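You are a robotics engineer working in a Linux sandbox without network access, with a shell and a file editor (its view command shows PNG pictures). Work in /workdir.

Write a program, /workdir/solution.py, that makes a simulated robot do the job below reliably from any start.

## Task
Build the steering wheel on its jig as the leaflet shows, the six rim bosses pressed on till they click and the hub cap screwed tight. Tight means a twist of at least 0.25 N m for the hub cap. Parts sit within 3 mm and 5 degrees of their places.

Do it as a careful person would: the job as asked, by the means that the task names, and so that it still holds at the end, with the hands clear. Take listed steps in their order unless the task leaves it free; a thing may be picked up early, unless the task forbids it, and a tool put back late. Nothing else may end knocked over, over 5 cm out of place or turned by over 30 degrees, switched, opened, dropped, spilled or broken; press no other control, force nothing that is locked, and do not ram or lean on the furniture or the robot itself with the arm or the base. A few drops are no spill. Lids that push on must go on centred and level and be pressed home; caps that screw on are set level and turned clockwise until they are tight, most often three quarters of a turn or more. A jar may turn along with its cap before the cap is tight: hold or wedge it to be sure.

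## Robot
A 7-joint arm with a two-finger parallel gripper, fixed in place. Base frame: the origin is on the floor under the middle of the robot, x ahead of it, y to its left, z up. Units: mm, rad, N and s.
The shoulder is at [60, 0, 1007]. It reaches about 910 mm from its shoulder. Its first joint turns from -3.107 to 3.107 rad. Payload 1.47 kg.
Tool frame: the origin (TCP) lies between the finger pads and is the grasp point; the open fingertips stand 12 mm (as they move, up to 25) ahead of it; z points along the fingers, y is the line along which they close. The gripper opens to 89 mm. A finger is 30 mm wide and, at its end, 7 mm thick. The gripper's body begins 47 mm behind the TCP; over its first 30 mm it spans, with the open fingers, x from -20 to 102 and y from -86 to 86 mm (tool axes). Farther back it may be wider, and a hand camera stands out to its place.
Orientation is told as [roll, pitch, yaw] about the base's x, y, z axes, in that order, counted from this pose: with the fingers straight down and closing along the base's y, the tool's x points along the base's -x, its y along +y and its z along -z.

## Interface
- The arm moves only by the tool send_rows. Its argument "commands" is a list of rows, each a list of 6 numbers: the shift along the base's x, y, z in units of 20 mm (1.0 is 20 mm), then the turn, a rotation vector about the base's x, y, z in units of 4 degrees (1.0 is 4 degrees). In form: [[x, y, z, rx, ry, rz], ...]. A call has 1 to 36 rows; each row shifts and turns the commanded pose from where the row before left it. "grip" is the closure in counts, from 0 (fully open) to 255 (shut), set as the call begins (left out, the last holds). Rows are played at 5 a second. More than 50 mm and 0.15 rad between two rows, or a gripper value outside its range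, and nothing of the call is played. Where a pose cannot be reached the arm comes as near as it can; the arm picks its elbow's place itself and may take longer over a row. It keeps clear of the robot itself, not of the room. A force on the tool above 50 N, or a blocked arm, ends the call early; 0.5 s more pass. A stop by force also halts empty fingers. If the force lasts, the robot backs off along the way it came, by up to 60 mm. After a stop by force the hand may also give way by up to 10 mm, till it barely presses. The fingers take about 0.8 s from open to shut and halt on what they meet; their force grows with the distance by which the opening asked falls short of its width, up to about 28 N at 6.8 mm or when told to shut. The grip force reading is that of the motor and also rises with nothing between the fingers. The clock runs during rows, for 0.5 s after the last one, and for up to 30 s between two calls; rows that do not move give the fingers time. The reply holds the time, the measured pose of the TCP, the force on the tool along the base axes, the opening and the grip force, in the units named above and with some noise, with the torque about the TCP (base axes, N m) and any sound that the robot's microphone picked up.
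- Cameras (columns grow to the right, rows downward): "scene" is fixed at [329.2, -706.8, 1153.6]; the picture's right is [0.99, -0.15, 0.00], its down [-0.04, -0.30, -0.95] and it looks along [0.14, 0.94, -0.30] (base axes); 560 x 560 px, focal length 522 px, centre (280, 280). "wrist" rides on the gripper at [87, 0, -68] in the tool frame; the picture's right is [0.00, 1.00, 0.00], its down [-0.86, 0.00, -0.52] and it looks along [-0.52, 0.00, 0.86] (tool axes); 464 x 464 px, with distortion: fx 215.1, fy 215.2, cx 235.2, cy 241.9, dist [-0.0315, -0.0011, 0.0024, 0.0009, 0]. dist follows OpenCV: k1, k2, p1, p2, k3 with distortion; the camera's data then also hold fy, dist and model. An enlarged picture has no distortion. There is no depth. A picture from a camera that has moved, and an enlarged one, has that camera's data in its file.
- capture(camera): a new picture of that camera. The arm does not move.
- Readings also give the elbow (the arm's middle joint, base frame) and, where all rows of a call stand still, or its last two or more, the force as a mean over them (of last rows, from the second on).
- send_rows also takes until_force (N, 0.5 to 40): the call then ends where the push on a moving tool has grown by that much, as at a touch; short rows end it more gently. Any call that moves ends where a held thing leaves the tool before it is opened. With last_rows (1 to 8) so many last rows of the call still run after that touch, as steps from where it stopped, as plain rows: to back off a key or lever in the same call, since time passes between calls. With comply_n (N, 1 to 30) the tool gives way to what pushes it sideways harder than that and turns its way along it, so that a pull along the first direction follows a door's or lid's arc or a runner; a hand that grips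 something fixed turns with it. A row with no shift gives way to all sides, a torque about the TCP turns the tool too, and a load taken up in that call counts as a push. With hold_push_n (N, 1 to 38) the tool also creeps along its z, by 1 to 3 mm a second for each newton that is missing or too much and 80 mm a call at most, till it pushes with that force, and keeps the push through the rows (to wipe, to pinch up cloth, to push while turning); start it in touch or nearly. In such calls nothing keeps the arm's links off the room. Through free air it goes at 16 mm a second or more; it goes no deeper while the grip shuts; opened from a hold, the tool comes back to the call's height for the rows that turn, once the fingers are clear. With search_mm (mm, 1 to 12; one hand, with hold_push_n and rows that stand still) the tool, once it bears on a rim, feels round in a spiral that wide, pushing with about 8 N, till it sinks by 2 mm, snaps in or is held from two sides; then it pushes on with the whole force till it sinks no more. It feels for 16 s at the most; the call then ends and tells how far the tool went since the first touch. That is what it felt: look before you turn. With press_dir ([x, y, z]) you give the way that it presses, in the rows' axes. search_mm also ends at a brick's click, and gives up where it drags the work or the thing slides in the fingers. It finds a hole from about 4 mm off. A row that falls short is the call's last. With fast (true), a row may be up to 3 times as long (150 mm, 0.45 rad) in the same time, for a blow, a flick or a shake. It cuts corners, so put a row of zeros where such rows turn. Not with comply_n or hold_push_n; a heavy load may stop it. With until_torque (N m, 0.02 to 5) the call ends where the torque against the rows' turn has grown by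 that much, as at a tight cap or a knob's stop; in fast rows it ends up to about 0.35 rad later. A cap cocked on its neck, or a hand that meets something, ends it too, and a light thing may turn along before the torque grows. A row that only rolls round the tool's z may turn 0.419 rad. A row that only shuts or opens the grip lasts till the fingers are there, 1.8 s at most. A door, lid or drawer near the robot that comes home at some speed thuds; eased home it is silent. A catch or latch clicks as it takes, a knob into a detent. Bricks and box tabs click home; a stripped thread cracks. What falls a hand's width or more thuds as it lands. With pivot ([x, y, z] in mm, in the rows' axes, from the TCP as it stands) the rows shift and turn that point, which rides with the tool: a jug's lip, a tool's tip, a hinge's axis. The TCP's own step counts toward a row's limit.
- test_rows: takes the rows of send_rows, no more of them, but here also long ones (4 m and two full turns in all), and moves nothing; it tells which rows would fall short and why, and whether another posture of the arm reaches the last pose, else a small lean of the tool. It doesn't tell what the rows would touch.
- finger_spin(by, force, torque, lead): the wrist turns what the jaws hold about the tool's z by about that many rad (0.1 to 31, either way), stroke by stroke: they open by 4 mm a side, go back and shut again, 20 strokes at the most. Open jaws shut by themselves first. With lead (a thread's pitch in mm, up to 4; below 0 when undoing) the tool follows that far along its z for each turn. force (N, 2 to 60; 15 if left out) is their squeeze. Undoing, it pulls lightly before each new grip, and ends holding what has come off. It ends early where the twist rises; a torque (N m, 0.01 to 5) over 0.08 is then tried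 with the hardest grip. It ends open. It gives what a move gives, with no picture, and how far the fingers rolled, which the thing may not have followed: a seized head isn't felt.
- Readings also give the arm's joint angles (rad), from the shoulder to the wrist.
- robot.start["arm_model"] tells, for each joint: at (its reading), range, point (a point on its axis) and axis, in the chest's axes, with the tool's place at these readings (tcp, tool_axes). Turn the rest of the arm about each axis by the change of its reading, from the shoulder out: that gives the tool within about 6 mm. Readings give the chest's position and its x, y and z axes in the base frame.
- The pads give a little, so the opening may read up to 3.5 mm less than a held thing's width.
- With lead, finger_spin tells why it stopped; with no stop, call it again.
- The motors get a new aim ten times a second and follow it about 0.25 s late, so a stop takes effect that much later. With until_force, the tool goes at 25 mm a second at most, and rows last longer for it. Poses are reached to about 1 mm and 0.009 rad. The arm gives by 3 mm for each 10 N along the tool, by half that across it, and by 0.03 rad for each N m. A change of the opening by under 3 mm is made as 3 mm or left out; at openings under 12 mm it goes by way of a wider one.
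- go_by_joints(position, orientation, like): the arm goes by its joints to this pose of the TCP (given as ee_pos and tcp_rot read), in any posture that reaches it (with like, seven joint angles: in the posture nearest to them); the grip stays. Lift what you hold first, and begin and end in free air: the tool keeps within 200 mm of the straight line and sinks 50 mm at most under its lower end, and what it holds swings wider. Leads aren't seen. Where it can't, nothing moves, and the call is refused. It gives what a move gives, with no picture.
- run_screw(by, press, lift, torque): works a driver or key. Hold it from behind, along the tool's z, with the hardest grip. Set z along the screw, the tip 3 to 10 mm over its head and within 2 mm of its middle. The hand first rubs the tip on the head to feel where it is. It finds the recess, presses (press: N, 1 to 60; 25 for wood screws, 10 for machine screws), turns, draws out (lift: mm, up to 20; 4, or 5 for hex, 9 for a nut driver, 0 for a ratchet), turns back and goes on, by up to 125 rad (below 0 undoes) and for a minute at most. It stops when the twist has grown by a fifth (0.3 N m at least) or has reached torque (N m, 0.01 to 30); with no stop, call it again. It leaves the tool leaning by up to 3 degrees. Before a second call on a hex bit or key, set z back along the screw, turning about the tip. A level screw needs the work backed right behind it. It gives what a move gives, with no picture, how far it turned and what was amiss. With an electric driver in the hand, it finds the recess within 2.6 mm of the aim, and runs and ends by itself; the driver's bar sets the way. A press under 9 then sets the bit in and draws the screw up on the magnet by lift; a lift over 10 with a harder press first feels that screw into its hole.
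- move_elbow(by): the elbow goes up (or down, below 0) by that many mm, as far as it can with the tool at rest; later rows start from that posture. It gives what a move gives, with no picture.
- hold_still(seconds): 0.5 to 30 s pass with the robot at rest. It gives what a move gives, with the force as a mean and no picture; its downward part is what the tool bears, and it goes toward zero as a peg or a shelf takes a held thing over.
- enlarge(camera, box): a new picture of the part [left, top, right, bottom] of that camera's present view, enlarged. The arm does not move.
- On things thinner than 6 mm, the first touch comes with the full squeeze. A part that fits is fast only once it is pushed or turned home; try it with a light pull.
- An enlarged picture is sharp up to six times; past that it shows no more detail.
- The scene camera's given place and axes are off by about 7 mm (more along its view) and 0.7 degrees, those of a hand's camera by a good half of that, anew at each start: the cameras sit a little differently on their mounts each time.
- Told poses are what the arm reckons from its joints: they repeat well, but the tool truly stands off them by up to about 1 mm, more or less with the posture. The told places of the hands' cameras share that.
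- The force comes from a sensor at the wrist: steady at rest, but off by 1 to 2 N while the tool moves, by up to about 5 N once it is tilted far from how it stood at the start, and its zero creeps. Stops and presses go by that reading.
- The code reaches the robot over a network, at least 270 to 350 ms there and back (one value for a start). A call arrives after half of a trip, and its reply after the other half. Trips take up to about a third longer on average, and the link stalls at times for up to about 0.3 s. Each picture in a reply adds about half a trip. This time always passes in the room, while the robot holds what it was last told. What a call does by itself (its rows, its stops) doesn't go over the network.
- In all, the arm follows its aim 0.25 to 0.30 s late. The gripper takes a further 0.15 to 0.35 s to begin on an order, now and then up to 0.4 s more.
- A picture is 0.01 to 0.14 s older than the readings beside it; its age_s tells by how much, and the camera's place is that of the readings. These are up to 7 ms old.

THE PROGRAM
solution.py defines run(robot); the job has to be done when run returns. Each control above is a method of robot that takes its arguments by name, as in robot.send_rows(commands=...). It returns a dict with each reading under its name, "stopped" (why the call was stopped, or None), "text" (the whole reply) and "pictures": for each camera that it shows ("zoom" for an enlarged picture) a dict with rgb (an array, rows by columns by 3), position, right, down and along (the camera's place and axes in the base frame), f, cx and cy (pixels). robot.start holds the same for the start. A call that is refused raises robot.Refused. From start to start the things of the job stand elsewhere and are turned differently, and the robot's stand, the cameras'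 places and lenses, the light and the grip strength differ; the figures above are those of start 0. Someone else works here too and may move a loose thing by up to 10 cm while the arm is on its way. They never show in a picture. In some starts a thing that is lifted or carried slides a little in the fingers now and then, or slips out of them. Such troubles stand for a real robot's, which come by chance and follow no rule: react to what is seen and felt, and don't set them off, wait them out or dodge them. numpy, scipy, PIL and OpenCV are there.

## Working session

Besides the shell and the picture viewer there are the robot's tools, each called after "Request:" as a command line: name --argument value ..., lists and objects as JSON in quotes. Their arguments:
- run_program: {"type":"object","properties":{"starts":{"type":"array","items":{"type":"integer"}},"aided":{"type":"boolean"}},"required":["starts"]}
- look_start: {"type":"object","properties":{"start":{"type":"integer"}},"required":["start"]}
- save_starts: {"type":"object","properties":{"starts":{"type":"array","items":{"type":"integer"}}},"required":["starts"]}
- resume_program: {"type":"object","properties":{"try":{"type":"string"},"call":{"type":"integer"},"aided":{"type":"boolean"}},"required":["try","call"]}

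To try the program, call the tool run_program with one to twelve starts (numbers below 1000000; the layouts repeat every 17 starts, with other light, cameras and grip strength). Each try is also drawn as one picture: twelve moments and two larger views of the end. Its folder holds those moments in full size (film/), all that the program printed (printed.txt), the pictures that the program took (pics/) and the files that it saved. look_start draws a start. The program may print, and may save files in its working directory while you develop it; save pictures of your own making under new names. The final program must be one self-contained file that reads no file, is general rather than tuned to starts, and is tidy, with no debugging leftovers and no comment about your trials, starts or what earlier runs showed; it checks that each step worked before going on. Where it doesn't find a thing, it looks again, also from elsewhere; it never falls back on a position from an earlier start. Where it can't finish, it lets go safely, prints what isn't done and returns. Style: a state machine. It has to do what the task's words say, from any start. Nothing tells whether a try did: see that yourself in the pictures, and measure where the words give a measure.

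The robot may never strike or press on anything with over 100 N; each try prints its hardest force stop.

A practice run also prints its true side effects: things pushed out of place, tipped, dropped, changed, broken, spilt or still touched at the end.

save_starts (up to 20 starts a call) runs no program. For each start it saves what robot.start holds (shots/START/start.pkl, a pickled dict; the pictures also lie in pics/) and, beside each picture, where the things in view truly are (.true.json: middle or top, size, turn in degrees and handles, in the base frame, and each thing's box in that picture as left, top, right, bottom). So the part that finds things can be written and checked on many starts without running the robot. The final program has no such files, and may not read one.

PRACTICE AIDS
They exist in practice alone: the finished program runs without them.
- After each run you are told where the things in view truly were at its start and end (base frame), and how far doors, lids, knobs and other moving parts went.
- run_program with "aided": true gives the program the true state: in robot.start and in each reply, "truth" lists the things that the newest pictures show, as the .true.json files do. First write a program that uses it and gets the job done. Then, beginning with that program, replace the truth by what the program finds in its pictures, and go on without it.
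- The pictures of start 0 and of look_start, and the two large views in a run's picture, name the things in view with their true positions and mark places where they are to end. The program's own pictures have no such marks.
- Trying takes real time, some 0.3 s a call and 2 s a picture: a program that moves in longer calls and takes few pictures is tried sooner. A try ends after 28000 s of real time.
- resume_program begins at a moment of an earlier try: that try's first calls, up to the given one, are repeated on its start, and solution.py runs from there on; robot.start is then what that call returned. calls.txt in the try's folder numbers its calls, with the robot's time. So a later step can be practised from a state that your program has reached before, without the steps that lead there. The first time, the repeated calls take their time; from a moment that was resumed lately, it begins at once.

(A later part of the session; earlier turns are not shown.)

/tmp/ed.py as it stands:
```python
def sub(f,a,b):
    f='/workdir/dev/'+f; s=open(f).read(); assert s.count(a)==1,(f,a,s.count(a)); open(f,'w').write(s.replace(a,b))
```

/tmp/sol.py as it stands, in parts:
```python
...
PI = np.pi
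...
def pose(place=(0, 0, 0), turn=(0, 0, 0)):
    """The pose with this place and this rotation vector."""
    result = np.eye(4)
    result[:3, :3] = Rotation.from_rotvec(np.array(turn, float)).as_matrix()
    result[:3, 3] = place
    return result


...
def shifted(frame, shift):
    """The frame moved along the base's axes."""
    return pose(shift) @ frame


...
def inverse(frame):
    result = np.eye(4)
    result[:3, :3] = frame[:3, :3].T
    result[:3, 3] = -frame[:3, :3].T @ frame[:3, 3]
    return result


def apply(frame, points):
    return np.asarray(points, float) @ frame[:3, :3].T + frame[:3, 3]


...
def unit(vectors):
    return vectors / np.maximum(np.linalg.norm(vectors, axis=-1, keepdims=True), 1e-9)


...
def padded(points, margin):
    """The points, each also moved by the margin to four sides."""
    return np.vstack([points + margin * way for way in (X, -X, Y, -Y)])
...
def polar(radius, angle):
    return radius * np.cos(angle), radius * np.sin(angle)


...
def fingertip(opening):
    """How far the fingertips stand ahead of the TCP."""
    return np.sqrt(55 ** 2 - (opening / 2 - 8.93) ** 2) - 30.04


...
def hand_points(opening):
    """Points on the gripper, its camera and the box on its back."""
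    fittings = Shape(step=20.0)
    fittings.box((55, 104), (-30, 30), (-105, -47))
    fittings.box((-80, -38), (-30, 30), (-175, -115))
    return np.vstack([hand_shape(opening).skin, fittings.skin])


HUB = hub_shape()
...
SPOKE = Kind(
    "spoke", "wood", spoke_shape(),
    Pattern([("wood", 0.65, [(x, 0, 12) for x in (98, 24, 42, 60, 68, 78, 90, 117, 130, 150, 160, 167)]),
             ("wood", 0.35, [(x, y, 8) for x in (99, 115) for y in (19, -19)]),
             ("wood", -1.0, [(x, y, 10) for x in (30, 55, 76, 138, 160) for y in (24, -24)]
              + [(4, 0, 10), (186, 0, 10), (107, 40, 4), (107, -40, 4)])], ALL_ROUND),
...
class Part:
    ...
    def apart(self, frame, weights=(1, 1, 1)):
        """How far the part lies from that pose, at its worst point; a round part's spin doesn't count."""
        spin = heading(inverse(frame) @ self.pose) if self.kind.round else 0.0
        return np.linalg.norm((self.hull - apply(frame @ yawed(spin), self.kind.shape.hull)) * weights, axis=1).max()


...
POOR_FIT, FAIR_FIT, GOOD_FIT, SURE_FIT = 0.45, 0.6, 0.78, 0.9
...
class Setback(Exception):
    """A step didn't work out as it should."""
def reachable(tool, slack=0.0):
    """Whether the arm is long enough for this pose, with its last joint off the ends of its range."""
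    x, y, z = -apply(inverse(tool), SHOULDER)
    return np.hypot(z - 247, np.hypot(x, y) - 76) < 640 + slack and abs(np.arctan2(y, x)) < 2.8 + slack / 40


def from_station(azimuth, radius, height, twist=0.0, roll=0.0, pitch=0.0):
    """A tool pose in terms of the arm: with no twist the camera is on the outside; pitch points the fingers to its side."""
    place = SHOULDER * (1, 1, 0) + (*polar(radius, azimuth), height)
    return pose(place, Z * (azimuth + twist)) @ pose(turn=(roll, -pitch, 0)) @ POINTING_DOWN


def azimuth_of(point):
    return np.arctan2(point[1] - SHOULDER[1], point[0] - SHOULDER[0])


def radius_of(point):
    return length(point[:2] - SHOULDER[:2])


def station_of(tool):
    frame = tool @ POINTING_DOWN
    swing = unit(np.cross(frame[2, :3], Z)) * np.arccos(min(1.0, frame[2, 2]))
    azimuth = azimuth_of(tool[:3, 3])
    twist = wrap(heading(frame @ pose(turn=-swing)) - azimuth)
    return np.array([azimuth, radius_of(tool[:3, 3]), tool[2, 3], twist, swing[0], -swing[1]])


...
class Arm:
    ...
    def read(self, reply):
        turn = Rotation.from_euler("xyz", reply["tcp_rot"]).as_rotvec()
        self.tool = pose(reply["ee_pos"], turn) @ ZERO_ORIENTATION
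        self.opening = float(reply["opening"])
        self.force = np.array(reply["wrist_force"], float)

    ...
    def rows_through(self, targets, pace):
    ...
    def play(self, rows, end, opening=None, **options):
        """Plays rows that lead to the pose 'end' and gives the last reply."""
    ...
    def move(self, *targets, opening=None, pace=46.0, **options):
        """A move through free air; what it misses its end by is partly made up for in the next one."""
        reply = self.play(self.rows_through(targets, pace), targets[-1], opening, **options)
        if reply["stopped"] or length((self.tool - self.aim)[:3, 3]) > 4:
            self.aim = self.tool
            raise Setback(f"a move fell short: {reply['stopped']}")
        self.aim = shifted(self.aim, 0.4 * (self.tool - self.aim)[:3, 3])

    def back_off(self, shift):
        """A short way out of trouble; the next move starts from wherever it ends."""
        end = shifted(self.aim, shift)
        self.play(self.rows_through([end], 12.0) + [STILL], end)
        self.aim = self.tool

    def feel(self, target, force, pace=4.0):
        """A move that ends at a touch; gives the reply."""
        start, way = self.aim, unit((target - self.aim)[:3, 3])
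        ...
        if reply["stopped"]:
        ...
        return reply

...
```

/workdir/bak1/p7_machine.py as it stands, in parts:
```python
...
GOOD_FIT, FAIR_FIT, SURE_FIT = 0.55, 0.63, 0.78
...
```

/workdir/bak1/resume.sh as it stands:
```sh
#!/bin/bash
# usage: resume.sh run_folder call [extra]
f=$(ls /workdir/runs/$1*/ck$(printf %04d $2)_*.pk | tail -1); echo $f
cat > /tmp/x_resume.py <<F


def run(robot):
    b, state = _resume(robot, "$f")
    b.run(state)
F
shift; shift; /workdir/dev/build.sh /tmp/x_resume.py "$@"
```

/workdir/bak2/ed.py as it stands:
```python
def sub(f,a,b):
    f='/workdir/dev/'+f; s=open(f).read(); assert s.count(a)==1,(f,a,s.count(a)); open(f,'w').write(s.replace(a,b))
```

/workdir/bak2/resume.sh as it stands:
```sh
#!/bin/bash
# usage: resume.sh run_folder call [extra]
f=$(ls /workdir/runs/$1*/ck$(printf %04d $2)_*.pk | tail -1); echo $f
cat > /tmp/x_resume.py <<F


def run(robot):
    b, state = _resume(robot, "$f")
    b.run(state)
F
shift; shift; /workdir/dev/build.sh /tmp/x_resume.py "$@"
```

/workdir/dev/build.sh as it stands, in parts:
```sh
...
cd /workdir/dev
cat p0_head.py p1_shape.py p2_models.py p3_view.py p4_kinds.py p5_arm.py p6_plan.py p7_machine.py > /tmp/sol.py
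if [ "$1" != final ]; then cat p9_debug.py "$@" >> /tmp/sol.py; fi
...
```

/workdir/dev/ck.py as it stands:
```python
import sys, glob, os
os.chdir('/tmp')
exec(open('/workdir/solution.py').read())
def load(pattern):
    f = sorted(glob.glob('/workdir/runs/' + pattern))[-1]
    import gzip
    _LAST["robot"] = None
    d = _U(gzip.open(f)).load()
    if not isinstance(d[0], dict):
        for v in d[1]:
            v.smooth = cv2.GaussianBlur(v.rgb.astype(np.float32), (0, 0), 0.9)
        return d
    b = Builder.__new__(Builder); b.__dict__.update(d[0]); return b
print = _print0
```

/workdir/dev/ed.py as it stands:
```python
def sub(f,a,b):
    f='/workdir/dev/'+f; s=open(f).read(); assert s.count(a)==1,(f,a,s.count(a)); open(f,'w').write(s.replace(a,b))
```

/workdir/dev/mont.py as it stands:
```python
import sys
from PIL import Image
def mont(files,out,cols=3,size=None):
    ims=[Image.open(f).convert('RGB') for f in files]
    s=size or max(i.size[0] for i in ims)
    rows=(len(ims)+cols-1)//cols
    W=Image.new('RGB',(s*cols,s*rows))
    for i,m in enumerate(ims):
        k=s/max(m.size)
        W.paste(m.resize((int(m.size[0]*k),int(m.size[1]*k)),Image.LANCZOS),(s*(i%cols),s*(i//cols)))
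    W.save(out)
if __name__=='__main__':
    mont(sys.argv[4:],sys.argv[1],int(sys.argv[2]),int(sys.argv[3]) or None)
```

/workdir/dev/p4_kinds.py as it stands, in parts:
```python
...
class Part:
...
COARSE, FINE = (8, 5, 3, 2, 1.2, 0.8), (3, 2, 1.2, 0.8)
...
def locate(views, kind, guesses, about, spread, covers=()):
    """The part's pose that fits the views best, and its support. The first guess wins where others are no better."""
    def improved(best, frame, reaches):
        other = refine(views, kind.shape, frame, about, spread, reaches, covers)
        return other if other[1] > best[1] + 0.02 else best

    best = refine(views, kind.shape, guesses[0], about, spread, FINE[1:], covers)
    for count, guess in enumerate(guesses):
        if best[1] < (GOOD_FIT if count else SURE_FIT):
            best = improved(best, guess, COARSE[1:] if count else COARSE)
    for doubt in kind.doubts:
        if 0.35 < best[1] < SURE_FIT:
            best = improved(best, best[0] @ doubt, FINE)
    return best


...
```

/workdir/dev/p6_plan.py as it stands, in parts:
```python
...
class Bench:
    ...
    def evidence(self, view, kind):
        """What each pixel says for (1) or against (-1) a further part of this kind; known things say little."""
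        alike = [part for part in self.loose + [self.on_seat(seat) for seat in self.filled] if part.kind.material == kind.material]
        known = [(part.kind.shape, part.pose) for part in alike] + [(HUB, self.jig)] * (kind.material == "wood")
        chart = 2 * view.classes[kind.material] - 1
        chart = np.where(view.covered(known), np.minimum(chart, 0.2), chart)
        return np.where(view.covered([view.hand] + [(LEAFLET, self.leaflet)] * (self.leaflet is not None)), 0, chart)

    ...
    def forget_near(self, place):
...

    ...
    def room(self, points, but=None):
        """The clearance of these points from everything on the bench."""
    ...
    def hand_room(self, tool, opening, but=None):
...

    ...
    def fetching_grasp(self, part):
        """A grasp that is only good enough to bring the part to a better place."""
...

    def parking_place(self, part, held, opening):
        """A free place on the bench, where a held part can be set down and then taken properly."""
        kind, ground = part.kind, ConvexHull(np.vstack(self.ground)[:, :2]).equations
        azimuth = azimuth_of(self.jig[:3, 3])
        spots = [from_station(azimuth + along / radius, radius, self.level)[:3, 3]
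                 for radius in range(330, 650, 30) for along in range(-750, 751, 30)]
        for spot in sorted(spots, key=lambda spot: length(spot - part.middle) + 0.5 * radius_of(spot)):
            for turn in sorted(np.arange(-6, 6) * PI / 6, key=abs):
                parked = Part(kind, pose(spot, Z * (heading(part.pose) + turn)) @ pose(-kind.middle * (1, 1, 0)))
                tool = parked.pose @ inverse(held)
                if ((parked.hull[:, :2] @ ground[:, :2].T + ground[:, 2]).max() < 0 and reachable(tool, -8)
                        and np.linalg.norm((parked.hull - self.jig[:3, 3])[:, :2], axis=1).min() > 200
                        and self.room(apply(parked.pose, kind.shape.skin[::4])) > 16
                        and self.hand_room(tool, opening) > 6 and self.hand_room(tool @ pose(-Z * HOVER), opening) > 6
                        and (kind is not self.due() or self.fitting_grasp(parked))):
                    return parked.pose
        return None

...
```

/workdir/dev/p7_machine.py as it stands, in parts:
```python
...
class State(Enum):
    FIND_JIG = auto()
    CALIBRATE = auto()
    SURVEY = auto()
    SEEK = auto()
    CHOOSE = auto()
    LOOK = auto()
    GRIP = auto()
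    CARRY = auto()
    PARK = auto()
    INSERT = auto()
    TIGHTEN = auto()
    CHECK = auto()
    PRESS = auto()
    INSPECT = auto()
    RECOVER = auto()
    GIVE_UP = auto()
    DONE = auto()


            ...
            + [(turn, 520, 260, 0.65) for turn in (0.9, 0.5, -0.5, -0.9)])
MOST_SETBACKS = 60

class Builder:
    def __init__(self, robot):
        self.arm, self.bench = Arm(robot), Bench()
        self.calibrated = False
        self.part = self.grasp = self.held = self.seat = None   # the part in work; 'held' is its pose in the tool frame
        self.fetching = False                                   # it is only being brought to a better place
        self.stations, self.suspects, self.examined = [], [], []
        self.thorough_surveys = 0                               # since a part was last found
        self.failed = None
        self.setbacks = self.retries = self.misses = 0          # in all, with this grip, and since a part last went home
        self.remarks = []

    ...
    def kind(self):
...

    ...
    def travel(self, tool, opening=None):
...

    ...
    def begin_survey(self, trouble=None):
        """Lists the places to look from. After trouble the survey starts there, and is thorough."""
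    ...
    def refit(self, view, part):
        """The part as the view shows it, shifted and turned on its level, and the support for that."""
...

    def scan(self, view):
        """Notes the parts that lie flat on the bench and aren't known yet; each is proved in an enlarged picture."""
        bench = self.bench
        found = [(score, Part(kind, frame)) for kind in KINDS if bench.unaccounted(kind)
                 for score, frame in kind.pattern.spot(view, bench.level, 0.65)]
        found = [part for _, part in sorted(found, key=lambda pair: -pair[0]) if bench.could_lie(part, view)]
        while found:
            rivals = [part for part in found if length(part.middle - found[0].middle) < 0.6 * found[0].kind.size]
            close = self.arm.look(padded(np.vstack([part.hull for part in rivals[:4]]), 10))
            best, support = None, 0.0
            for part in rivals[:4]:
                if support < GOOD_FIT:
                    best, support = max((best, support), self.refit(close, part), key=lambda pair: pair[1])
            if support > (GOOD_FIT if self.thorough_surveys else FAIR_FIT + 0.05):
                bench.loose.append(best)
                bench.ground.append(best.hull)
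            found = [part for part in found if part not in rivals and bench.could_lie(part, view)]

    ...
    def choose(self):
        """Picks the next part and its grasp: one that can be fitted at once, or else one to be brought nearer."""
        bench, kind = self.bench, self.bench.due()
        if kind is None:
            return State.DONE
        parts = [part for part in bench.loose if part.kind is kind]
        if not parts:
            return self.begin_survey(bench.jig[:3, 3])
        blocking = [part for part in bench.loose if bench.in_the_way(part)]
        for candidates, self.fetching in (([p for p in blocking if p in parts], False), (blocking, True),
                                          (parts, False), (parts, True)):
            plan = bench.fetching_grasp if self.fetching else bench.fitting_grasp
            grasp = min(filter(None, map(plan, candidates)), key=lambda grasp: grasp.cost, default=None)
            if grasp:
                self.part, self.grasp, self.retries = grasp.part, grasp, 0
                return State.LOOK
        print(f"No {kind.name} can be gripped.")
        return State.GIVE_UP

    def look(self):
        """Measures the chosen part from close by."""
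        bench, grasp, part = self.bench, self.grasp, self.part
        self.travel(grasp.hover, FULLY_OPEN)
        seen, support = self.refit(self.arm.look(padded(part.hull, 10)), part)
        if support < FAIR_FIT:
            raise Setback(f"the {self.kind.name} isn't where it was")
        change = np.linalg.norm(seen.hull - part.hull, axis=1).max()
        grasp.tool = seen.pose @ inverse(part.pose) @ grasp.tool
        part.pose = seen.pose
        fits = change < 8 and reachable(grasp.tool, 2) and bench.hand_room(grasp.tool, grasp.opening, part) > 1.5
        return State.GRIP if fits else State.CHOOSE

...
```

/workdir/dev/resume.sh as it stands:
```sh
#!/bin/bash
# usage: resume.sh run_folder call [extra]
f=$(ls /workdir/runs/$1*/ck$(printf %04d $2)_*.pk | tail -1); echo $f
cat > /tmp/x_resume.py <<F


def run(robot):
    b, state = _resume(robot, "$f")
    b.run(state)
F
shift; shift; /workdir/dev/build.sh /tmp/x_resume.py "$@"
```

```bash
cd /workdir/dev; cat > /tmp/e1.py <<'F'
from ed import sub
sub('p6_plan.py', '''    def parking_place(self, part, held, opening):''', '''    def stroke_for(self, part):
        """A tool pose with the closed fingertips on top of the part, and a shift that drags it to where it can be gripped."""
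        start, skin = part.pose, apply(part.pose, part.kind.shape.skin)
        point = min((apply(start, site.point) for site in part.kind.sites), key=radius_of)
        point[2] = skin[np.linalg.norm((skin - point)[:, :2], axis=1) < 15, 2].max()
        tools = [from_station(azimuth_of(point), radius_of(point), point[2], pitch=tilt) @ pose((-13, 0, -fingertip(0)))
                 for tilt in np.arange(0.1, 1.0, 0.1)]
        for turn, distance in product((0, 0.5, -0.5, 1, -1, 1.6, -1.6, 2.3, -2.3, PI), (100, 50)):
            shift = -np.array([*polar(distance, azimuth_of(point) + turn), 0])
            rooms = [self.room(skin[::4] + shift * share, part) for share in np.linspace(0, 1, 5)]
            part.pose = shifted(start, shift)
            better = min(rooms) >= min(rooms[0] - 1, 3) and self.fetching_grasp(part)
            part.pose = start
            for tool in tools if better else ():
                if all(reachable(step) and self.hand_room(step, 0, part) > 3 for step in (tool, shifted(tool, shift))):
                    return tool, shift
        return None

    def parking_place(self, part, held, opening):''')
sub('p7_machine.py', '''    LOOK = auto()
''', '''    DRAG = auto()
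    LOOK = auto()
''')
sub('p7_machine.py', '''        print(f"No {kind.name} can be gripped.")
        return State.GIVE_UP
''', '''        self.part = min(parts, key=lambda part: radius_of(part.middle))
        return State.DRAG

    def drag(self):
        """Slides a part that can't be gripped where it lies over the bench, under the closed fingertips."""
        arm, bench, part = self.arm, self.bench, self.part
        stroke = bench.stroke_for(part)
        self.drags += 1
        if stroke is None or self.drags > MOST_DRAGS:
            print(f"The {self.kind.name} can't be gripped where it lies.")
            return State.GIVE_UP
        tool, shift = stroke
        self.travel(shifted(tool, Z * 40), 0)
        if self.refit(arm.look(padded(part.hull, 10)), part)[1] < POOR_FIT:
            raise Setback(f"the {self.kind.name} isn't where it was")
        arm.move(shifted(tool, Z * 10), pace=12, until_force=6)
        if not arm.feel(shifted(tool, -Z * 5), 4, pace=2)["stopped"]:
            raise Setback(f"the {self.kind.name} wasn't felt")
        end = shifted(arm.aim, shift)
        arm.play(arm.rows_through([end], 6.0), end, hold_push_n=6, press_dir=[0, 0, -1])
        arm.aim = arm.tool
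        arm.back_off(Z * 40)
        bench.forget_near(part.middle + shift)
        return self.begin_survey(part.middle + shift)
''')
sub('p7_machine.py', '''MOST_SETBACKS = 60''', '''MOST_SETBACKS, MOST_DRAGS = 60, 10''')
sub('p7_machine.py', '''        self.failed = None
''', '''        self.failed, self.drags = None, 0
''')
sub('p6_plan.py', '''        known = [(part.kind.shape, part.pose) for part in alike] + [(HUB, self.jig)] * (kind.material == "wood")''', '''        known = [(part.kind.shape, part.pose) for part in alike] + [(HUB, self.jig)]''')
F
python /tmp/e1.py; cat > /tmp/x_stop.py <<'F'
_carry9 = Builder.carry
def _c(self):
    s = _carry9(self)
    return State.GIVE_UP if s is State.INSERT else s
Builder.carry = _c
F
./resume.sh 021_start10 154 /tmp/x_stop.py; cat > /tmp/t1.py <<'F'
exec(open('/workdir/dev/ck.py').read())
b = load('021_start10/ck*_choose.pk'); B=b.bench
part=[p for p in B.loose if p.kind is SPOKE][0]
import time; t=time.time()
tool,shift=B.stroke_for(part); print(time.time()-t, station_of(tool), shift, apply(tool,hand_points(0))[:,2].min())
low=apply(tool,hand_points(0)); low=low[low[:,2].argmin()]; print(apply(inverse(part.pose),low))
F
python /tmp/t1.py
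```

```text
/workdir/runs/021_start10/ck0154_choose.pk
1906 /workdir/solution.py
0.07033109664916992 [  0.91 781.45 778.53   0.     0.     0.3 ] [-61.19 -79.09  -0.  ] 750.9452306316817
[159.13  26.63  10.88]
```

```bash
cd /workdir/dev; sed -i 's/@ pose((-13, 0, -fingertip(0)))/@ pose((13, 0, -fingertip(0)))/' p6_plan.py; ./resume.sh 021_start10 154 /tmp/x_stop.py; python /tmp/t1.py
```

```text
/workdir/runs/021_start10/ck0154_choose.pk
1906 /workdir/solution.py
0.06837916374206543 [  0.91 803.57 786.6    0.     0.     0.4 ] [-61.19 -79.09  -0.  ] 758.440959733582
[152.37   2.66  18.37]
```

Request:
resume_program --try "021_start10" --call 154

```text
start 10: the program ran to its end; ended at 439 s after 92 calls; force stops 0; side effects: none; picture: runs/022_start10/film.png
truly, at the start (base frame, mm): wheel spoke middle [329.0, 333.0, 753.0], turned -111.0 degrees; wheel spoke middle [374.0, 472.0, 753.0], turned -167.0 degrees; wheel spoke middle [416.0, 665.0, 753.0], turned 83.0 degrees; wheel spoke middle [612.0, 412.0, 753.0], turned -173.0 degrees; wheel spoke middle [580.0, 500.0, 753.0], turned -179.0 degrees; wheel spoke middle [597.0, 609.0, 753.0], turned 160.0 degrees; rim segment middle [328.0, -40.0, 750.0], turned 4.0 degrees; rim segment middle [590.0, -201.0, 750.0], turned 163.0 degrees; rim segment middle [765.0, -193.0, 750.0], turned -161.0 degrees; rim segment middle [582.0, -85.0, 750.0], turned 116.0 degrees; rim segment middle [334.0, -224.0, 750.0], turned -121.0 degrees; rim segment middle [474.0, -366.0, 750.0], turned 138.0 degrees; rim boss middle [331.0, -342.0, 746.0], turned -25.0 degrees; rim boss middle [480.0, -142.0, 746.0], turned 42.0 degrees; rim boss middle [679.0, -126.0, 746.0], turned -7.0 degrees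; rim boss middle [520.0, -230.0, 746.0], turned -118.0 degrees
truly, at the end (base frame, mm): wheel spoke middle [358.0, 103.0, 771.0], turned -150.0 degrees; wheel spoke middle [523.0, 198.0, 771.0], turned 30.0 degrees; wheel spoke middle [523.0, 103.0, 771.0], turned -30.0 degrees; wheel spoke middle [357.0, 198.0, 771.0], turned 150.0 degrees; wheel spoke middle [440.0, 54.0, 771.0], turned -90.0 degrees; wheel spoke middle [440.0, 245.0, 771.0], turned 90.0 degrees; rim segment middle [328.0, -40.0, 750.0], turned 4.0 degrees; rim segment middle [590.0, -201.0, 750.0], turned 163.0 degrees; rim segment middle [765.0, -193.0, 750.0], turned -161.0 degrees; rim segment middle [582.0, -85.0, 750.0], turned 116.0 degrees; rim segment middle [334.0, -224.0, 750.0], turned -121.0 degrees; rim segment middle [474.0, -366.0, 750.0], turned 138.0 degrees; rim boss middle [331.0, -342.0, 746.0], turned -25.0 degrees; rim boss middle [480.0, -142.0, 746.0], turned 42.0 degrees; rim boss middle [679.0, -126.0, 746.0], turned -7.0 degrees; rim boss middle [520.0, -230.0, 746.0], turned -118.0 degrees
156 DRAG: the spoke isn't where it was
170 SEEK spoke at [308.41 439.85 760.07] call 170 support 0.00 
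246 spoke: NOT DONE, 1 of 6 not fitted
246 rim segment: NOT DONE, 6 of 6 not fitted
246 rim boss: NOT DONE, 6 of 6 not fitted
246 hub cap: NOT DONE, 1 of 1 not fitted
```

```bash
cd /workdir/runs/022_start10; grep -v "^   fit.* wheel" log.txt | cut -c1-220 | head -90
```

```text
== choose real 201 
== drag real 201 
   #155 t252 send_ 18 {'grip': 254} p[551.8 635.2 826. ] F[ 0.6  0.3 -0.6] Mz0.02 op0.0 q7 -0.182 
   fit105 spoke sup 0.44 n393 try1/4 d[-6.62 -0.14 -0.  ] r[-0.   -0.   -2.45] at[685.65 571.66 740.07] h156 up1.000
DRAG: the spoke isn't where it was
== recover real 206 
   #157 t254 send_ 1 {'grip': 163} p[551.6 635.3 826.1] F[ 0.6  0.5 -0.3] Mz0.02 op32.0 q7 -0.183 
   #158 t256 send_ 5 {} p[542.1 622.7 862.6] F[ 0.1  0.3 -0.1] Mz-0.01 op32.0 q7 -0.213 
== survey real 209 
   #159 t259 send_ 5 {'grip': 1} p[586.  590.  969.6] F[ 0.6  0.7 -0.3] Mz0.0 op88.4 q7 -0.204 
   fit106 spoke sup 0.78 n372 try0/4 d[-0.66  0.93  0.  ] r[-0.    0.    0.62] at[685.57 574.64 740.07] h159 up1.000
   fit107 spoke sup 0.46 n396 try1/4 d[-3.99  1.3   0.  ] r[-0.    0.    0.36] at[485.34 652.73 740.07] h-21 up1.000
   fit108 spoke sup 0.07 n122 try0/2 d[-0.15  0.29 -0.  ] r[ 0.   -0.    0.26] at[159.34 714.57 740.07] h40 up1.000
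   fit109 spoke sup 0.05 n142 try0/2 d[-0.82  0.23  0.  ] r[0.   0.   1.52] at[308.44 855.67 740.07] h-133 up1.000
== seek real 215 
   #163 t264 send_ 5 {'grip': 1} p[580.  588.9 859.5] F[0.7 0.1 0.5] Mz0.03 op88.4 q7 -0.232 
== seek real 217 
   #165 t268 send_ 16 {'grip': 1} p[317.2 427.2 860.8] F[ 0.3  0.9 -0.5] Mz0.0 op88.4 q7 1.564 
   #167 t273 send_ 17 {'grip': 1} p[315.7 453.5 861.3] F[ 0.2  0.3 -0.3] Mz0.01 op88.4 q7 -0.222 
   #169 t278 send_ 17 {'grip': 1} p[292.9 441.3 860.8] F[0.4 0.3 0. ] Mz0.0 op88.4 q7 -2.07 
   fit110 spoke sup 0.00 n343 try0/2 d[ 0.45 -0.13 -0.17] r[ 0.07  0.19 -0.57] at[ 96.55 511.02 744.67] h25 up0.988
   fit111 spoke sup 0.00 n342 try0/2 d[-0.39 -0.15  0.1 ] r[-0.13  0.26 -0.6 ] at[267.69 610.88 758.81] h-147 up-0.007
   fit112 spoke sup 0.00 n233 try0/2 d[-0.33 -0.56  0.69] r[ 0.39 -0.91 -0.41] at[283.87 589.71 786.8 ] h-151 up-0.997
   fit113 spoke sup 0.00 n285 try0/2 d[ 0.9  -0.48 -0.79] r[ 0.01 -0.7   0.01] at[283.2  601.3  764.81] h-149 up0.996
   fit114 spoke sup 0.00 n338 try0/2 d[-0.    0.31  0.16] r[ 1.56 -0.86 -0.62] at[130.55 502.03 748.08] h29 up0.973
   fit115 spoke sup 0.00 n161 try0/2 d[-0.8   0.19  0.14] r[ 0.54 -0.07 -0.27] at[236.61 657.26 749.66] h-87 up-0.916
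   fit116 spoke sup 0.00 n157 try0/2 d[0.6  1.03 0.13] r[ 0.05  0.32 -0.21] at[135.12 508.12 805.5 ] h37 up-0.937
   fit117 spoke sup 0.00 n353 try0/2 d[0.81 0.59 0.05] r[-0.21 -0.04 -1.04] at[114.37 512.81 755.19] h29 up-0.001
SEEK spoke at [308.41 439.85 760.07] call 170 support 0.00 
== seek real 232 
== survey real 232 
   #171 t285 send_ 14 {'grip': 1} p[611.  537.5 957.9] F[ 1.1  0.5 -0.2] Mz0.1 op88.4 q7 -1.4 
   fit118 spoke sup 0.85 n375 try0/4 d[-0.17  0.23  0.  ] r[-0.    0.   -0.08] at[684.73 573.97 740.07] h159 up1.000
== survey real 239 
== choose real 239 
== drag real 239 
   #174 t291 send_ 8 {'grip': 254} p[541.1 632.6 826.5] F[ 0.4  0.1 -0.4] Mz0.01 op0.0 q7 -0.288 
   fit119 spoke sup 0.84 n394 try0/4 d[ 0.62 -1.01 -0.  ] r[0.   0.   0.21] at[685.47 573.29 740.07] h159 up1.000
   #176 t294 send_ 3 {'until_force': 6} p[541.7 631.7 797.2] F[0.5 0.  0.1] Mz0.02 op0.0 q7 -0.298 
   #177 t296 send_ 8 {'until_force': 4} p[541.5 633.  787. ] F[0.2 0.4 0.6] Mz0.0 op0.0 q7 -0.293 stopped in row 8: TOUCH
   #178 t301 send_ 17 {'hold_push_n': 6, 'press_dir': [0, 0, -1]} p[482.9 554.9 768.1] F[2.9 3.7 6.1] Mz0.0 op0.0 q7 -0.572 
   #179 t303 send_ 5 {} p[480.5 552.1 801.5] F[ 0.7  0.7 -0.3] Mz0.01 op0.0 q7 -0.531 
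== survey real 254 
   #180 t305 send_ 6 {'grip': 1} p[546.7 541.5 970.1] F[ 0.3  0.5 -0.1] Mz0.0 op88.4 q7 -0.274 
   fit120 spoke sup 0.82 n393 try0/4 d[-0.98 -0.45  0.  ] r[-0.    0.   -0.58] at[685.4  569.48 740.07] h157 up1.000
== survey real 259 
== choose real 259 
== drag real 259 
   #183 t310 send_ 6 {'grip': 254} p[544.  631.8 826.6] F[0.7 0.5 0.1] Mz0.02 op0.0 q7 -0.271 
   fit121 spoke sup 0.82 n391 try0/4 d[-1.09 -0.16 -0.  ] r[-0.    0.    0.38] at[684.56 569.91 740.07] h157 up1.000
   #185 t313 send_ 3 {'until_force': 6} p[543.6 631.4 796.3] F[ 0.6  0.4 -0.3] Mz0.02 op0.0 q7 -0.279 
   #186 t316 send_ 8 {'until_force': 4} p[543.7 632.4 786.9] F[ 0.4  0.4 -0.1] Mz0.01 op0.0 q7 -0.276 stopped in row 8: TOUCH
   #187 t320 send_ 17 {'hold_push_n': 6, 'press_dir': [0, 0, -1]} p[484.8 554.3 768.3] F[2.4 2.4 7.2] Mz-0.01 op0.0 q7 -0.548 
   #188 t322 send_ 5 {} p[482.4 551.5 800.3] F[ 0.4  0.2 -0.1] Mz0.02 op0.0 q7 -0.504 
== survey real 273 
   #189 t324 send_ 6 {'grip': 1} p[547.5 540.2 970.7] F[ 0.2  0.6 -0.3] Mz0.0 op88.7 q7 -0.264 
   fit122 spoke sup 0.82 n390 try0/4 d[-0.87  0.04  0.  ] r[-0.    0.   -0.28] at[684.03 567.14 740.07] h156 up1.000
== survey real 278 
== choose real 278 
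== drag real 278 
   #192 t329 send_ 6 {'grip': 254} p[545.3 633.1 827. ] F[0.4 0.5 0.2] Mz0.0 op0.0 q7 -0.255 
   fit123 spoke sup 0.79 n391 try0/4 d[-0.94 -0.33 -0.  ] r[0.   0.   0.42] at[683.38 567.45 740.07] h156 up1.000
   #194 t332 send_ 3 {'until_force': 6} p[544.1 633.2 796.9] F[ 0.7  0.5 -0.3] Mz0.02 op0.0 q7 -0.262 
   #195 t335 send_ 8 {'until_force': 4} p[543.7 632.9 786.9] F[0.8 0.2 0.3] Mz0.02 op0.0 q7 -0.262 stopped in row 8: TOUCH
   #196 t339 send_ 17 {'hold_push_n': 6, 'press_dir': [0, 0, -1]} p[484.3 555.  768.3] F[2.8 2.9 5.7] Mz0.03 op0.0 q7 -0.525 
   #197 t341 send_ 5 {} p[482.6 552.7 801.9] F[ 0.5  0.7 -0.2] Mz0.0 op0.0 q7 -0.482 
== survey real 293 
   #198 t343 send_ 6 {'grip': 1} p[547.4 539.1 970. ] F[ 0.3  0.3 -0.2] Mz0.01 op88.4 q7 -0.258 
   fit124 spoke sup 0.80 n390 try0/4 d[-1.51  0.3   0.  ] r[-0.    0.   -0.09] at[680.54 559.28 740.07] h152 up1.000
== survey real 299 
== choose real 299 
== drag real 299 
   #201 t349 send_ 6 {'grip': 254} p[544.7 633.1 826.7] F[0.2 0.4 0. ] Mz0.0 op0.0 q7 -0.248 
   fit125 spoke sup 0.77 n400 try0/4 d[-0.89 -0.08 -0.  ] r[0.   0.   0.41] at[679.96 559.82 740.07] h153 up1.000
   #203 t352 send_ 3 {'until_force': 6} p[544.7 633.7 796.2] F[0.7 0.5 0.4] Mz0.01 op0.0 q7 -0.251 
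   #204 t354 send_ 8 {'until_force': 4} p[544.8 633.9 787.1] F[0.6 0.5 0.5] Mz0.01 op0.0 q7 -0.25 stopped in row 8: TOUCH
   #205 t359 send_ 17 {'hold_push_n': 6, 'press_dir': [0, 0, -1]} p[485.6 555.6 768.1] F[3.1 3.2 6.2] Mz0.02 op0.0 q7 -0.508 
   #206 t360 send_ 5 {} p[483.8 553.5 801.4] F[ 0.3  0.2 -0.3] Mz0.0 op0.0 q7 -0.473 
== survey real 313 
   #207 t363 send_ 6 {'grip': 1} p[545.4 536.2 970.1] F[ 0.4  0.8 -0.4] Mz-0.01 op88.4 q7 -0.246 
   fit126 spoke sup 0.81 n390 try0/4 d[-1.5   0.13  0.  ] r[-0.    0.   -0.19] at[679.27 556.25 740.07] h151 up1.000
== survey real 319 
== choose real 319 
== drag real 319 
   #210 t368 send_ 6 {'grip': 254} p[545.5 633.6 826.6] F[0.2 0.3 0.1] Mz0.02 op0.0 q7 -0.215 
   fit127 spoke sup 0.82 n400 try1/4 d[-1.3  -0.34 -0.  ] r[-0.    0.    0.28] at[678.19 556.31 740.07] h151 up1.000
   #212 t371 send_ 3 {'until_force': 6} p[544.9 633.3 796.3] F[ 0.6  0.7 -0.5] Mz0.01 op0.0 q7 -0.239 
   #213 t374 send_ 8 {'until_force': 4} p[545.2 634.1 787.1] F[ 0.8 -0.1  0.2] Mz0.02 op0.0 q7 -0.236 stopped in row 8: TOUCH
   #214 t378 send_ 17 {'hold_push_n': 6, 'press_dir': [0, 0, -1]} p[485.5 556.3 768.2] F[2.7 2.9 4.9] Mz0.03 op0.0 q7 -0.482 
   #215 t380 send_ 5 {} p[484.1 553.2 802. ] F[ 0.4  0.7 -0.6] Mz0.0 op0.0 q7 -0.443 
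```

View /workdir/runs/022_start10/film.png

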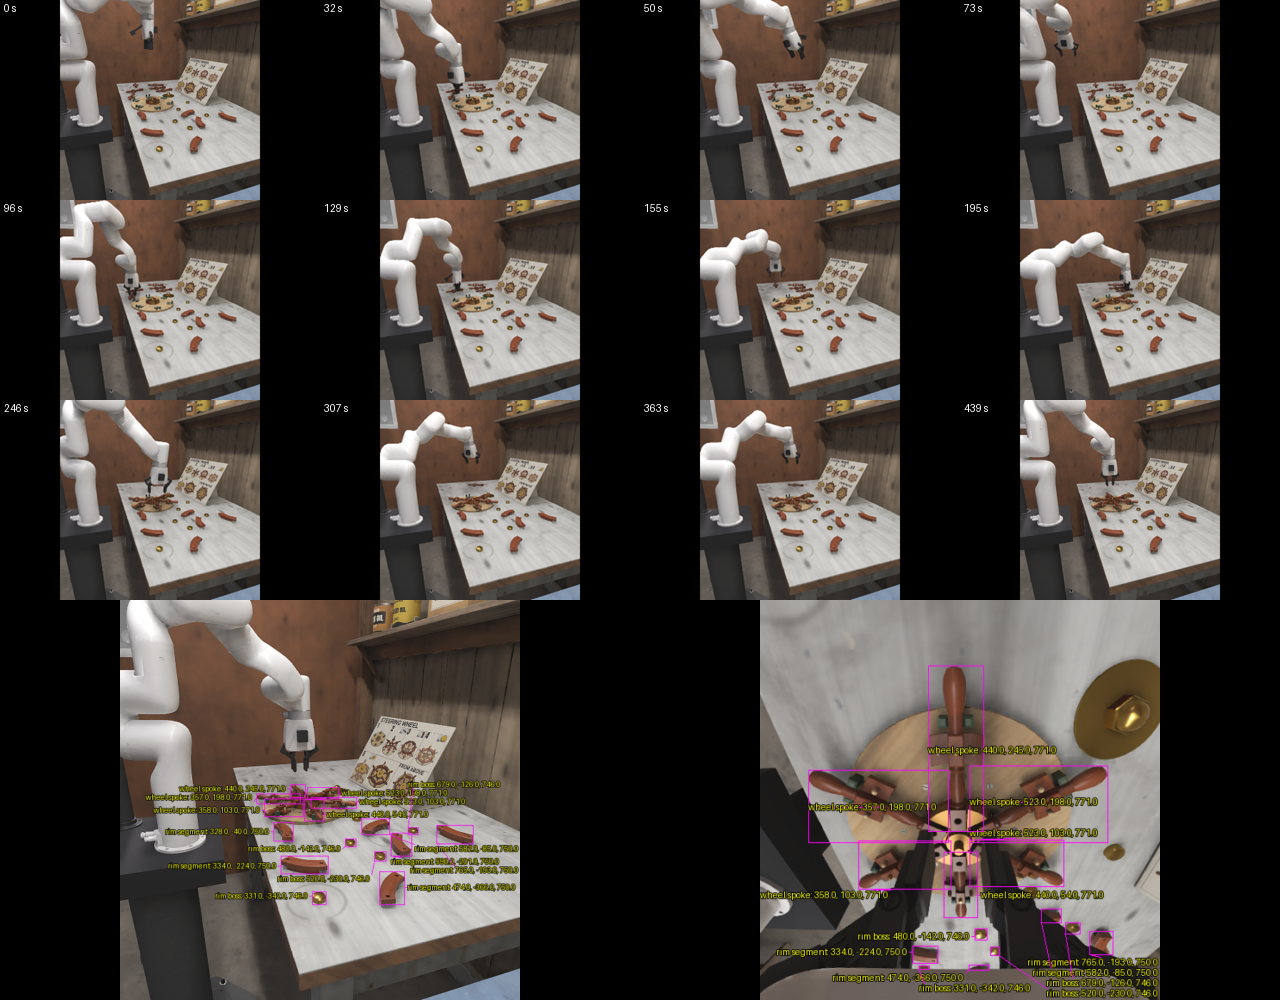

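```bash
cd /workdir/dev; cat > /tmp/e1.py <<'F'
import re
from ed import sub
s=open('p6_plan.py').read()
a=s.index('    def stroke_for'); b=s.index('    def parking_place')
s=s[:a]+'''    def hooks(self, part, way):
        """Poses within reach that have the closed fingertips just behind the part, for a push along 'way'."""
        for height, point in product((3, 11), sorted((apply(part.pose, site.point) for site in part.kind.sites), key=radius_of)):
            for tilt in np.arange(0, 1.0, 0.08):
                tool = from_station(azimuth_of(point), radius_of(point), self.level + height, pitch=tilt)
                behind = (shifted(tool @ pose((15, 0, -fingertip(0))), -way * back) for back in range(0, 70, 2))
                tool = next((tool for tool in behind if self.hand_room(tool, 0) > 2.5), None)
                if tool is not None and reachable(tool) and reachable(shifted(tool, Z * 40)):
                    yield tool

    def stroke_for(self, part):
        """Where a push starts, and its shift, that brings the part to a place where it can be gripped."""
        start, skin = part.pose, apply(part.pose, part.kind.shape.skin[::4])
        for turn, distance in product((0, 0.5, -0.5, 1, -1, 1.6, -1.6, 2.3, -2.3, PI), (80, 40)):
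            shift = -np.array([*polar(distance, azimuth_of(part.middle) + turn), 0])
            rooms = [self.room(skin + shift * share, part) for share in np.linspace(0, 1, 5)]
            part.pose = shifted(start, shift)
            better = min(rooms) >= min(rooms[0] - 1, 3) and self.fetching_grasp(part)
            part.pose = start
            for tool in self.hooks(part, unit(shift)) if better else ():
                steps = [shifted(tool, shift * share) for share in (0.25, 0.5, 0.75, 1)]
                if all(reachable(step) and self.hand_room(step, 0, part) > 2.5 for step in steps):
                    return tool, shift
        return None

'''+s[b:]
open('p6_plan.py','w').write(s)
s=open('p7_machine.py').read()
a=s.index('    def drag(self)'); b=s.index('    def look(self):')
s=s[:a]+'''    def drag(self):
        """Slides a part that can't be gripped where it lies over the bench, with the closed fingertips."""
        arm, bench, part = self.arm, self.bench, self.part
        stroke = bench.stroke_for(part)
        self.drags += 1
        if stroke is None or self.drags > MOST_DRAGS:
            print(f"The {self.kind.name} can't be gripped where it lies.")
            return State.GIVE_UP
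        tool, shift = stroke
        self.travel(shifted(tool, Z * 40), 0)
        before = part.pose
        part.pose = self.measure(part).pose
        tool = shifted(tool, part.middle - apply(before, self.kind.middle))
        if part.apart(before) > 4:
            return State.CHOOSE
        arm.move(tool, pace=5, until_force=6)
        arm.move(shifted(tool, shift), pace=5, until_force=12)
        arm.back_off(Z * 40)
        bench.forget_near(part.middle + shift)
        return self.begin_survey(part.middle + shift)

'''+s[b:]
open('p7_machine.py','w').write(s)
sub('p7_machine.py','''        seen, support = self.refit(self.arm.look(padded(part.hull, 10)), part)
        if support < FAIR_FIT:
            raise Setback(f"the {self.kind.name} isn't where it was")
        change''','''        seen = self.measure(part)
        change''')
sub('p7_machine.py','''    def scan(self, view):''','''    def measure(self, part):
        """The part as a new picture from close by shows it."""
        seen, support = self.refit(self.arm.look(padded(part.hull, 10)), part)
        if support < FAIR_FIT:
            raise Setback(f"the {part.kind.name} isn't where it was")
        return seen

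    def scan(self, view):''')
F
python /tmp/e1.py;  ./resume.sh 021_start10 154 /tmp/x_stop.py; python /tmp/t1.py; cd ../runs/022_start10; python ../../dev/mont.py /tmp/m.png 3 464 fit0105.jpg fit0106.jpg fit0119.jpg; ls ../021_start10/fit00[0-3]* | head -0; grep "spoke sup" ../021_start10/log.txt | head -12
```

```text
/workdir/runs/021_start10/ck0154_choose.pk
1917 /workdir/solution.py
0.14624691009521484 [  0.91 820.82 771.57   0.     0.     0.56] [-53.22 -59.73  -0.  ] 743.069795961785
[145.12 -17.94   3.  ]
   fit5 spoke sup 0.69 n439 try0/4 d[0.  0.2 0. ] r[0. 0. 0.] at[693.88 575.57 740.07] h158 up1.000
   fit10 spoke sup 0.75 n461 try1/4 d[-0.72  0.74  0.  ] r[ 0.    0.   -1.16] at[681.27 500.51 740.07] h180 up1.000
   fit17 spoke sup 0.83 n460 try0/4 d[-1.55  1.18  0.  ] r[ 0.   -0.   -0.53] at[710.56 421.07 740.07] h-174 up1.000
   fit18 spoke sup 0.76 n446 try0/4 d[-0.8   0.62  0.  ] r[ 0.    0.   -0.82] at[471.37 496.02 740.07] h-169 up1.000
   fit24 spoke sup 0.80 n250 try1/4 d[-3.5 -1.4  0. ] r[-0.    0.   -1.77] at[364.79 427.   740.07] h-111 up1.000
   fit32 spoke sup 0.20 n346 try1/2 d[-4.57  2.62 -0.  ] r[ 0.   -0.    1.96] at[715.24 555.77 740.07] h160 up1.000
   fit33 spoke sup 0.86 n459 try0/4 d[-0.11  1.53  0.  ] r[0.   0.   0.53] at[408.4  570.41 740.07] h82 up1.000
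   fit58 spoke sup 0.97 n393 try1/2 d[-1.72 -5.7   0.  ] r[ 0.    0.   -0.49] at[363.83 421.   740.07] h-112 up1.000
   fit59 spoke sup 0.96 n317 try0/1 d[0.29 0.31 0.  ] r[-0.   -0.    0.01] at[364.1  421.32 740.07] h-112 up1.000
   fit60 spoke sup 0.92 n236 try0/1 d[ 1.04  0.85 -0.81] r[-0.8   0.32  0.59] at[364.99 420.14 772.2 ] h-112 up1.000
   fit61 spoke sup 0.91 n234 try0/1 d[-0.01  0.05  0.05] r[ 0.13 -0.15  0.02] at[440.29 149.98 799.91] h-151 up1.000
   fit63 spoke sup 0.90 n232 try0/1 d[ 0.14 -0.05  0.02] r[ 0.55 -0.06  0.1 ] at[441.56 148.29 774.61] h-151 up1.000
```

View /tmp/m.png

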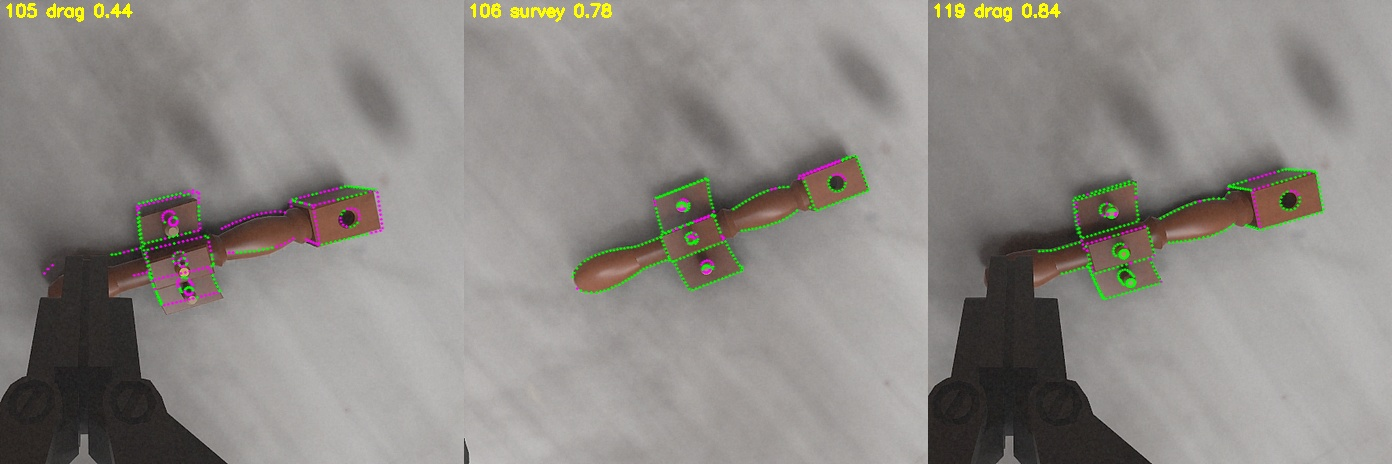

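```bash
cd /workdir/dev; cat > /tmp/e1.py <<'F'
from ed import sub
sub('p4_kinds.py','''    for doubt in kind.doubts:
''','''    if 0.25 < best[1] < FAIR_FIT:
        best = improved(best, best[0], COARSE)
    for doubt in kind.doubts:
''')
F
python /tmp/e1.py;  ./resume.sh 021_start10 154 /tmp/x_stop.py
```

```text
/workdir/runs/021_start10/ck0154_choose.pk
1919 /workdir/solution.py
```

Request:
resume_program --try "021_start10" --call 154

```text
start 10: the program ran to its end; ended at 334 s after 43 calls; force stops 0; side effects: none; picture: runs/023_start10/film.png
truly, at the start (base frame, mm): wheel spoke middle [329.0, 333.0, 753.0], turned -111.0 degrees; wheel spoke middle [374.0, 472.0, 753.0], turned -167.0 degrees; wheel spoke middle [416.0, 665.0, 753.0], turned 83.0 degrees; wheel spoke middle [612.0, 412.0, 753.0], turned -173.0 degrees; wheel spoke middle [580.0, 500.0, 753.0], turned -179.0 degrees; wheel spoke middle [597.0, 609.0, 753.0], turned 160.0 degrees; rim segment middle [328.0, -40.0, 750.0], turned 4.0 degrees; rim segment middle [590.0, -201.0, 750.0], turned 163.0 degrees; rim segment middle [765.0, -193.0, 750.0], turned -161.0 degrees; rim segment middle [582.0, -85.0, 750.0], turned 116.0 degrees; rim segment middle [334.0, -224.0, 750.0], turned -121.0 degrees; rim segment middle [474.0, -366.0, 750.0], turned 138.0 degrees; rim boss middle [331.0, -342.0, 746.0], turned -25.0 degrees; rim boss middle [480.0, -142.0, 746.0], turned 42.0 degrees; rim boss middle [679.0, -126.0, 746.0], turned -7.0 degrees; rim boss middle [520.0, -230.0, 746.0], turned -118.0 degrees
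truly, at the end (base frame, mm): wheel spoke middle [358.0, 103.0, 771.0], turned -150.0 degrees; wheel spoke middle [523.0, 198.0, 771.0], turned 30.0 degrees; wheel spoke middle [523.0, 103.0, 771.0], turned -30.0 degrees; wheel spoke middle [357.0, 198.0, 771.0], turned 150.0 degrees; wheel spoke middle [440.0, 54.0, 771.0], turned -90.0 degrees; wheel spoke middle [440.0, 245.0, 771.0], turned 90.0 degrees; rim segment middle [328.0, -40.0, 750.0], turned 4.0 degrees; rim segment middle [590.0, -201.0, 750.0], turned 163.0 degrees; rim segment middle [765.0, -193.0, 750.0], turned -161.0 degrees; rim segment middle [582.0, -85.0, 750.0], turned 116.0 degrees; rim segment middle [334.0, -224.0, 750.0], turned -121.0 degrees; rim segment middle [474.0, -366.0, 750.0], turned 138.0 degrees; rim boss middle [331.0, -342.0, 746.0], turned -25.0 degrees; rim boss middle [480.0, -142.0, 746.0], turned 42.0 degrees; rim boss middle [679.0, -126.0, 746.0], turned -7.0 degrees; rim boss middle [520.0, -230.0, 746.0], turned -118.0 degrees
156 DRAG: the spoke isn't where it was
197 spoke: NOT DONE, 1 of 6 not fitted
197 rim segment: NOT DONE, 6 of 6 not fitted
197 rim boss: NOT DONE, 6 of 6 not fitted
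197 hub cap: NOT DONE, 1 of 1 not fitted
```

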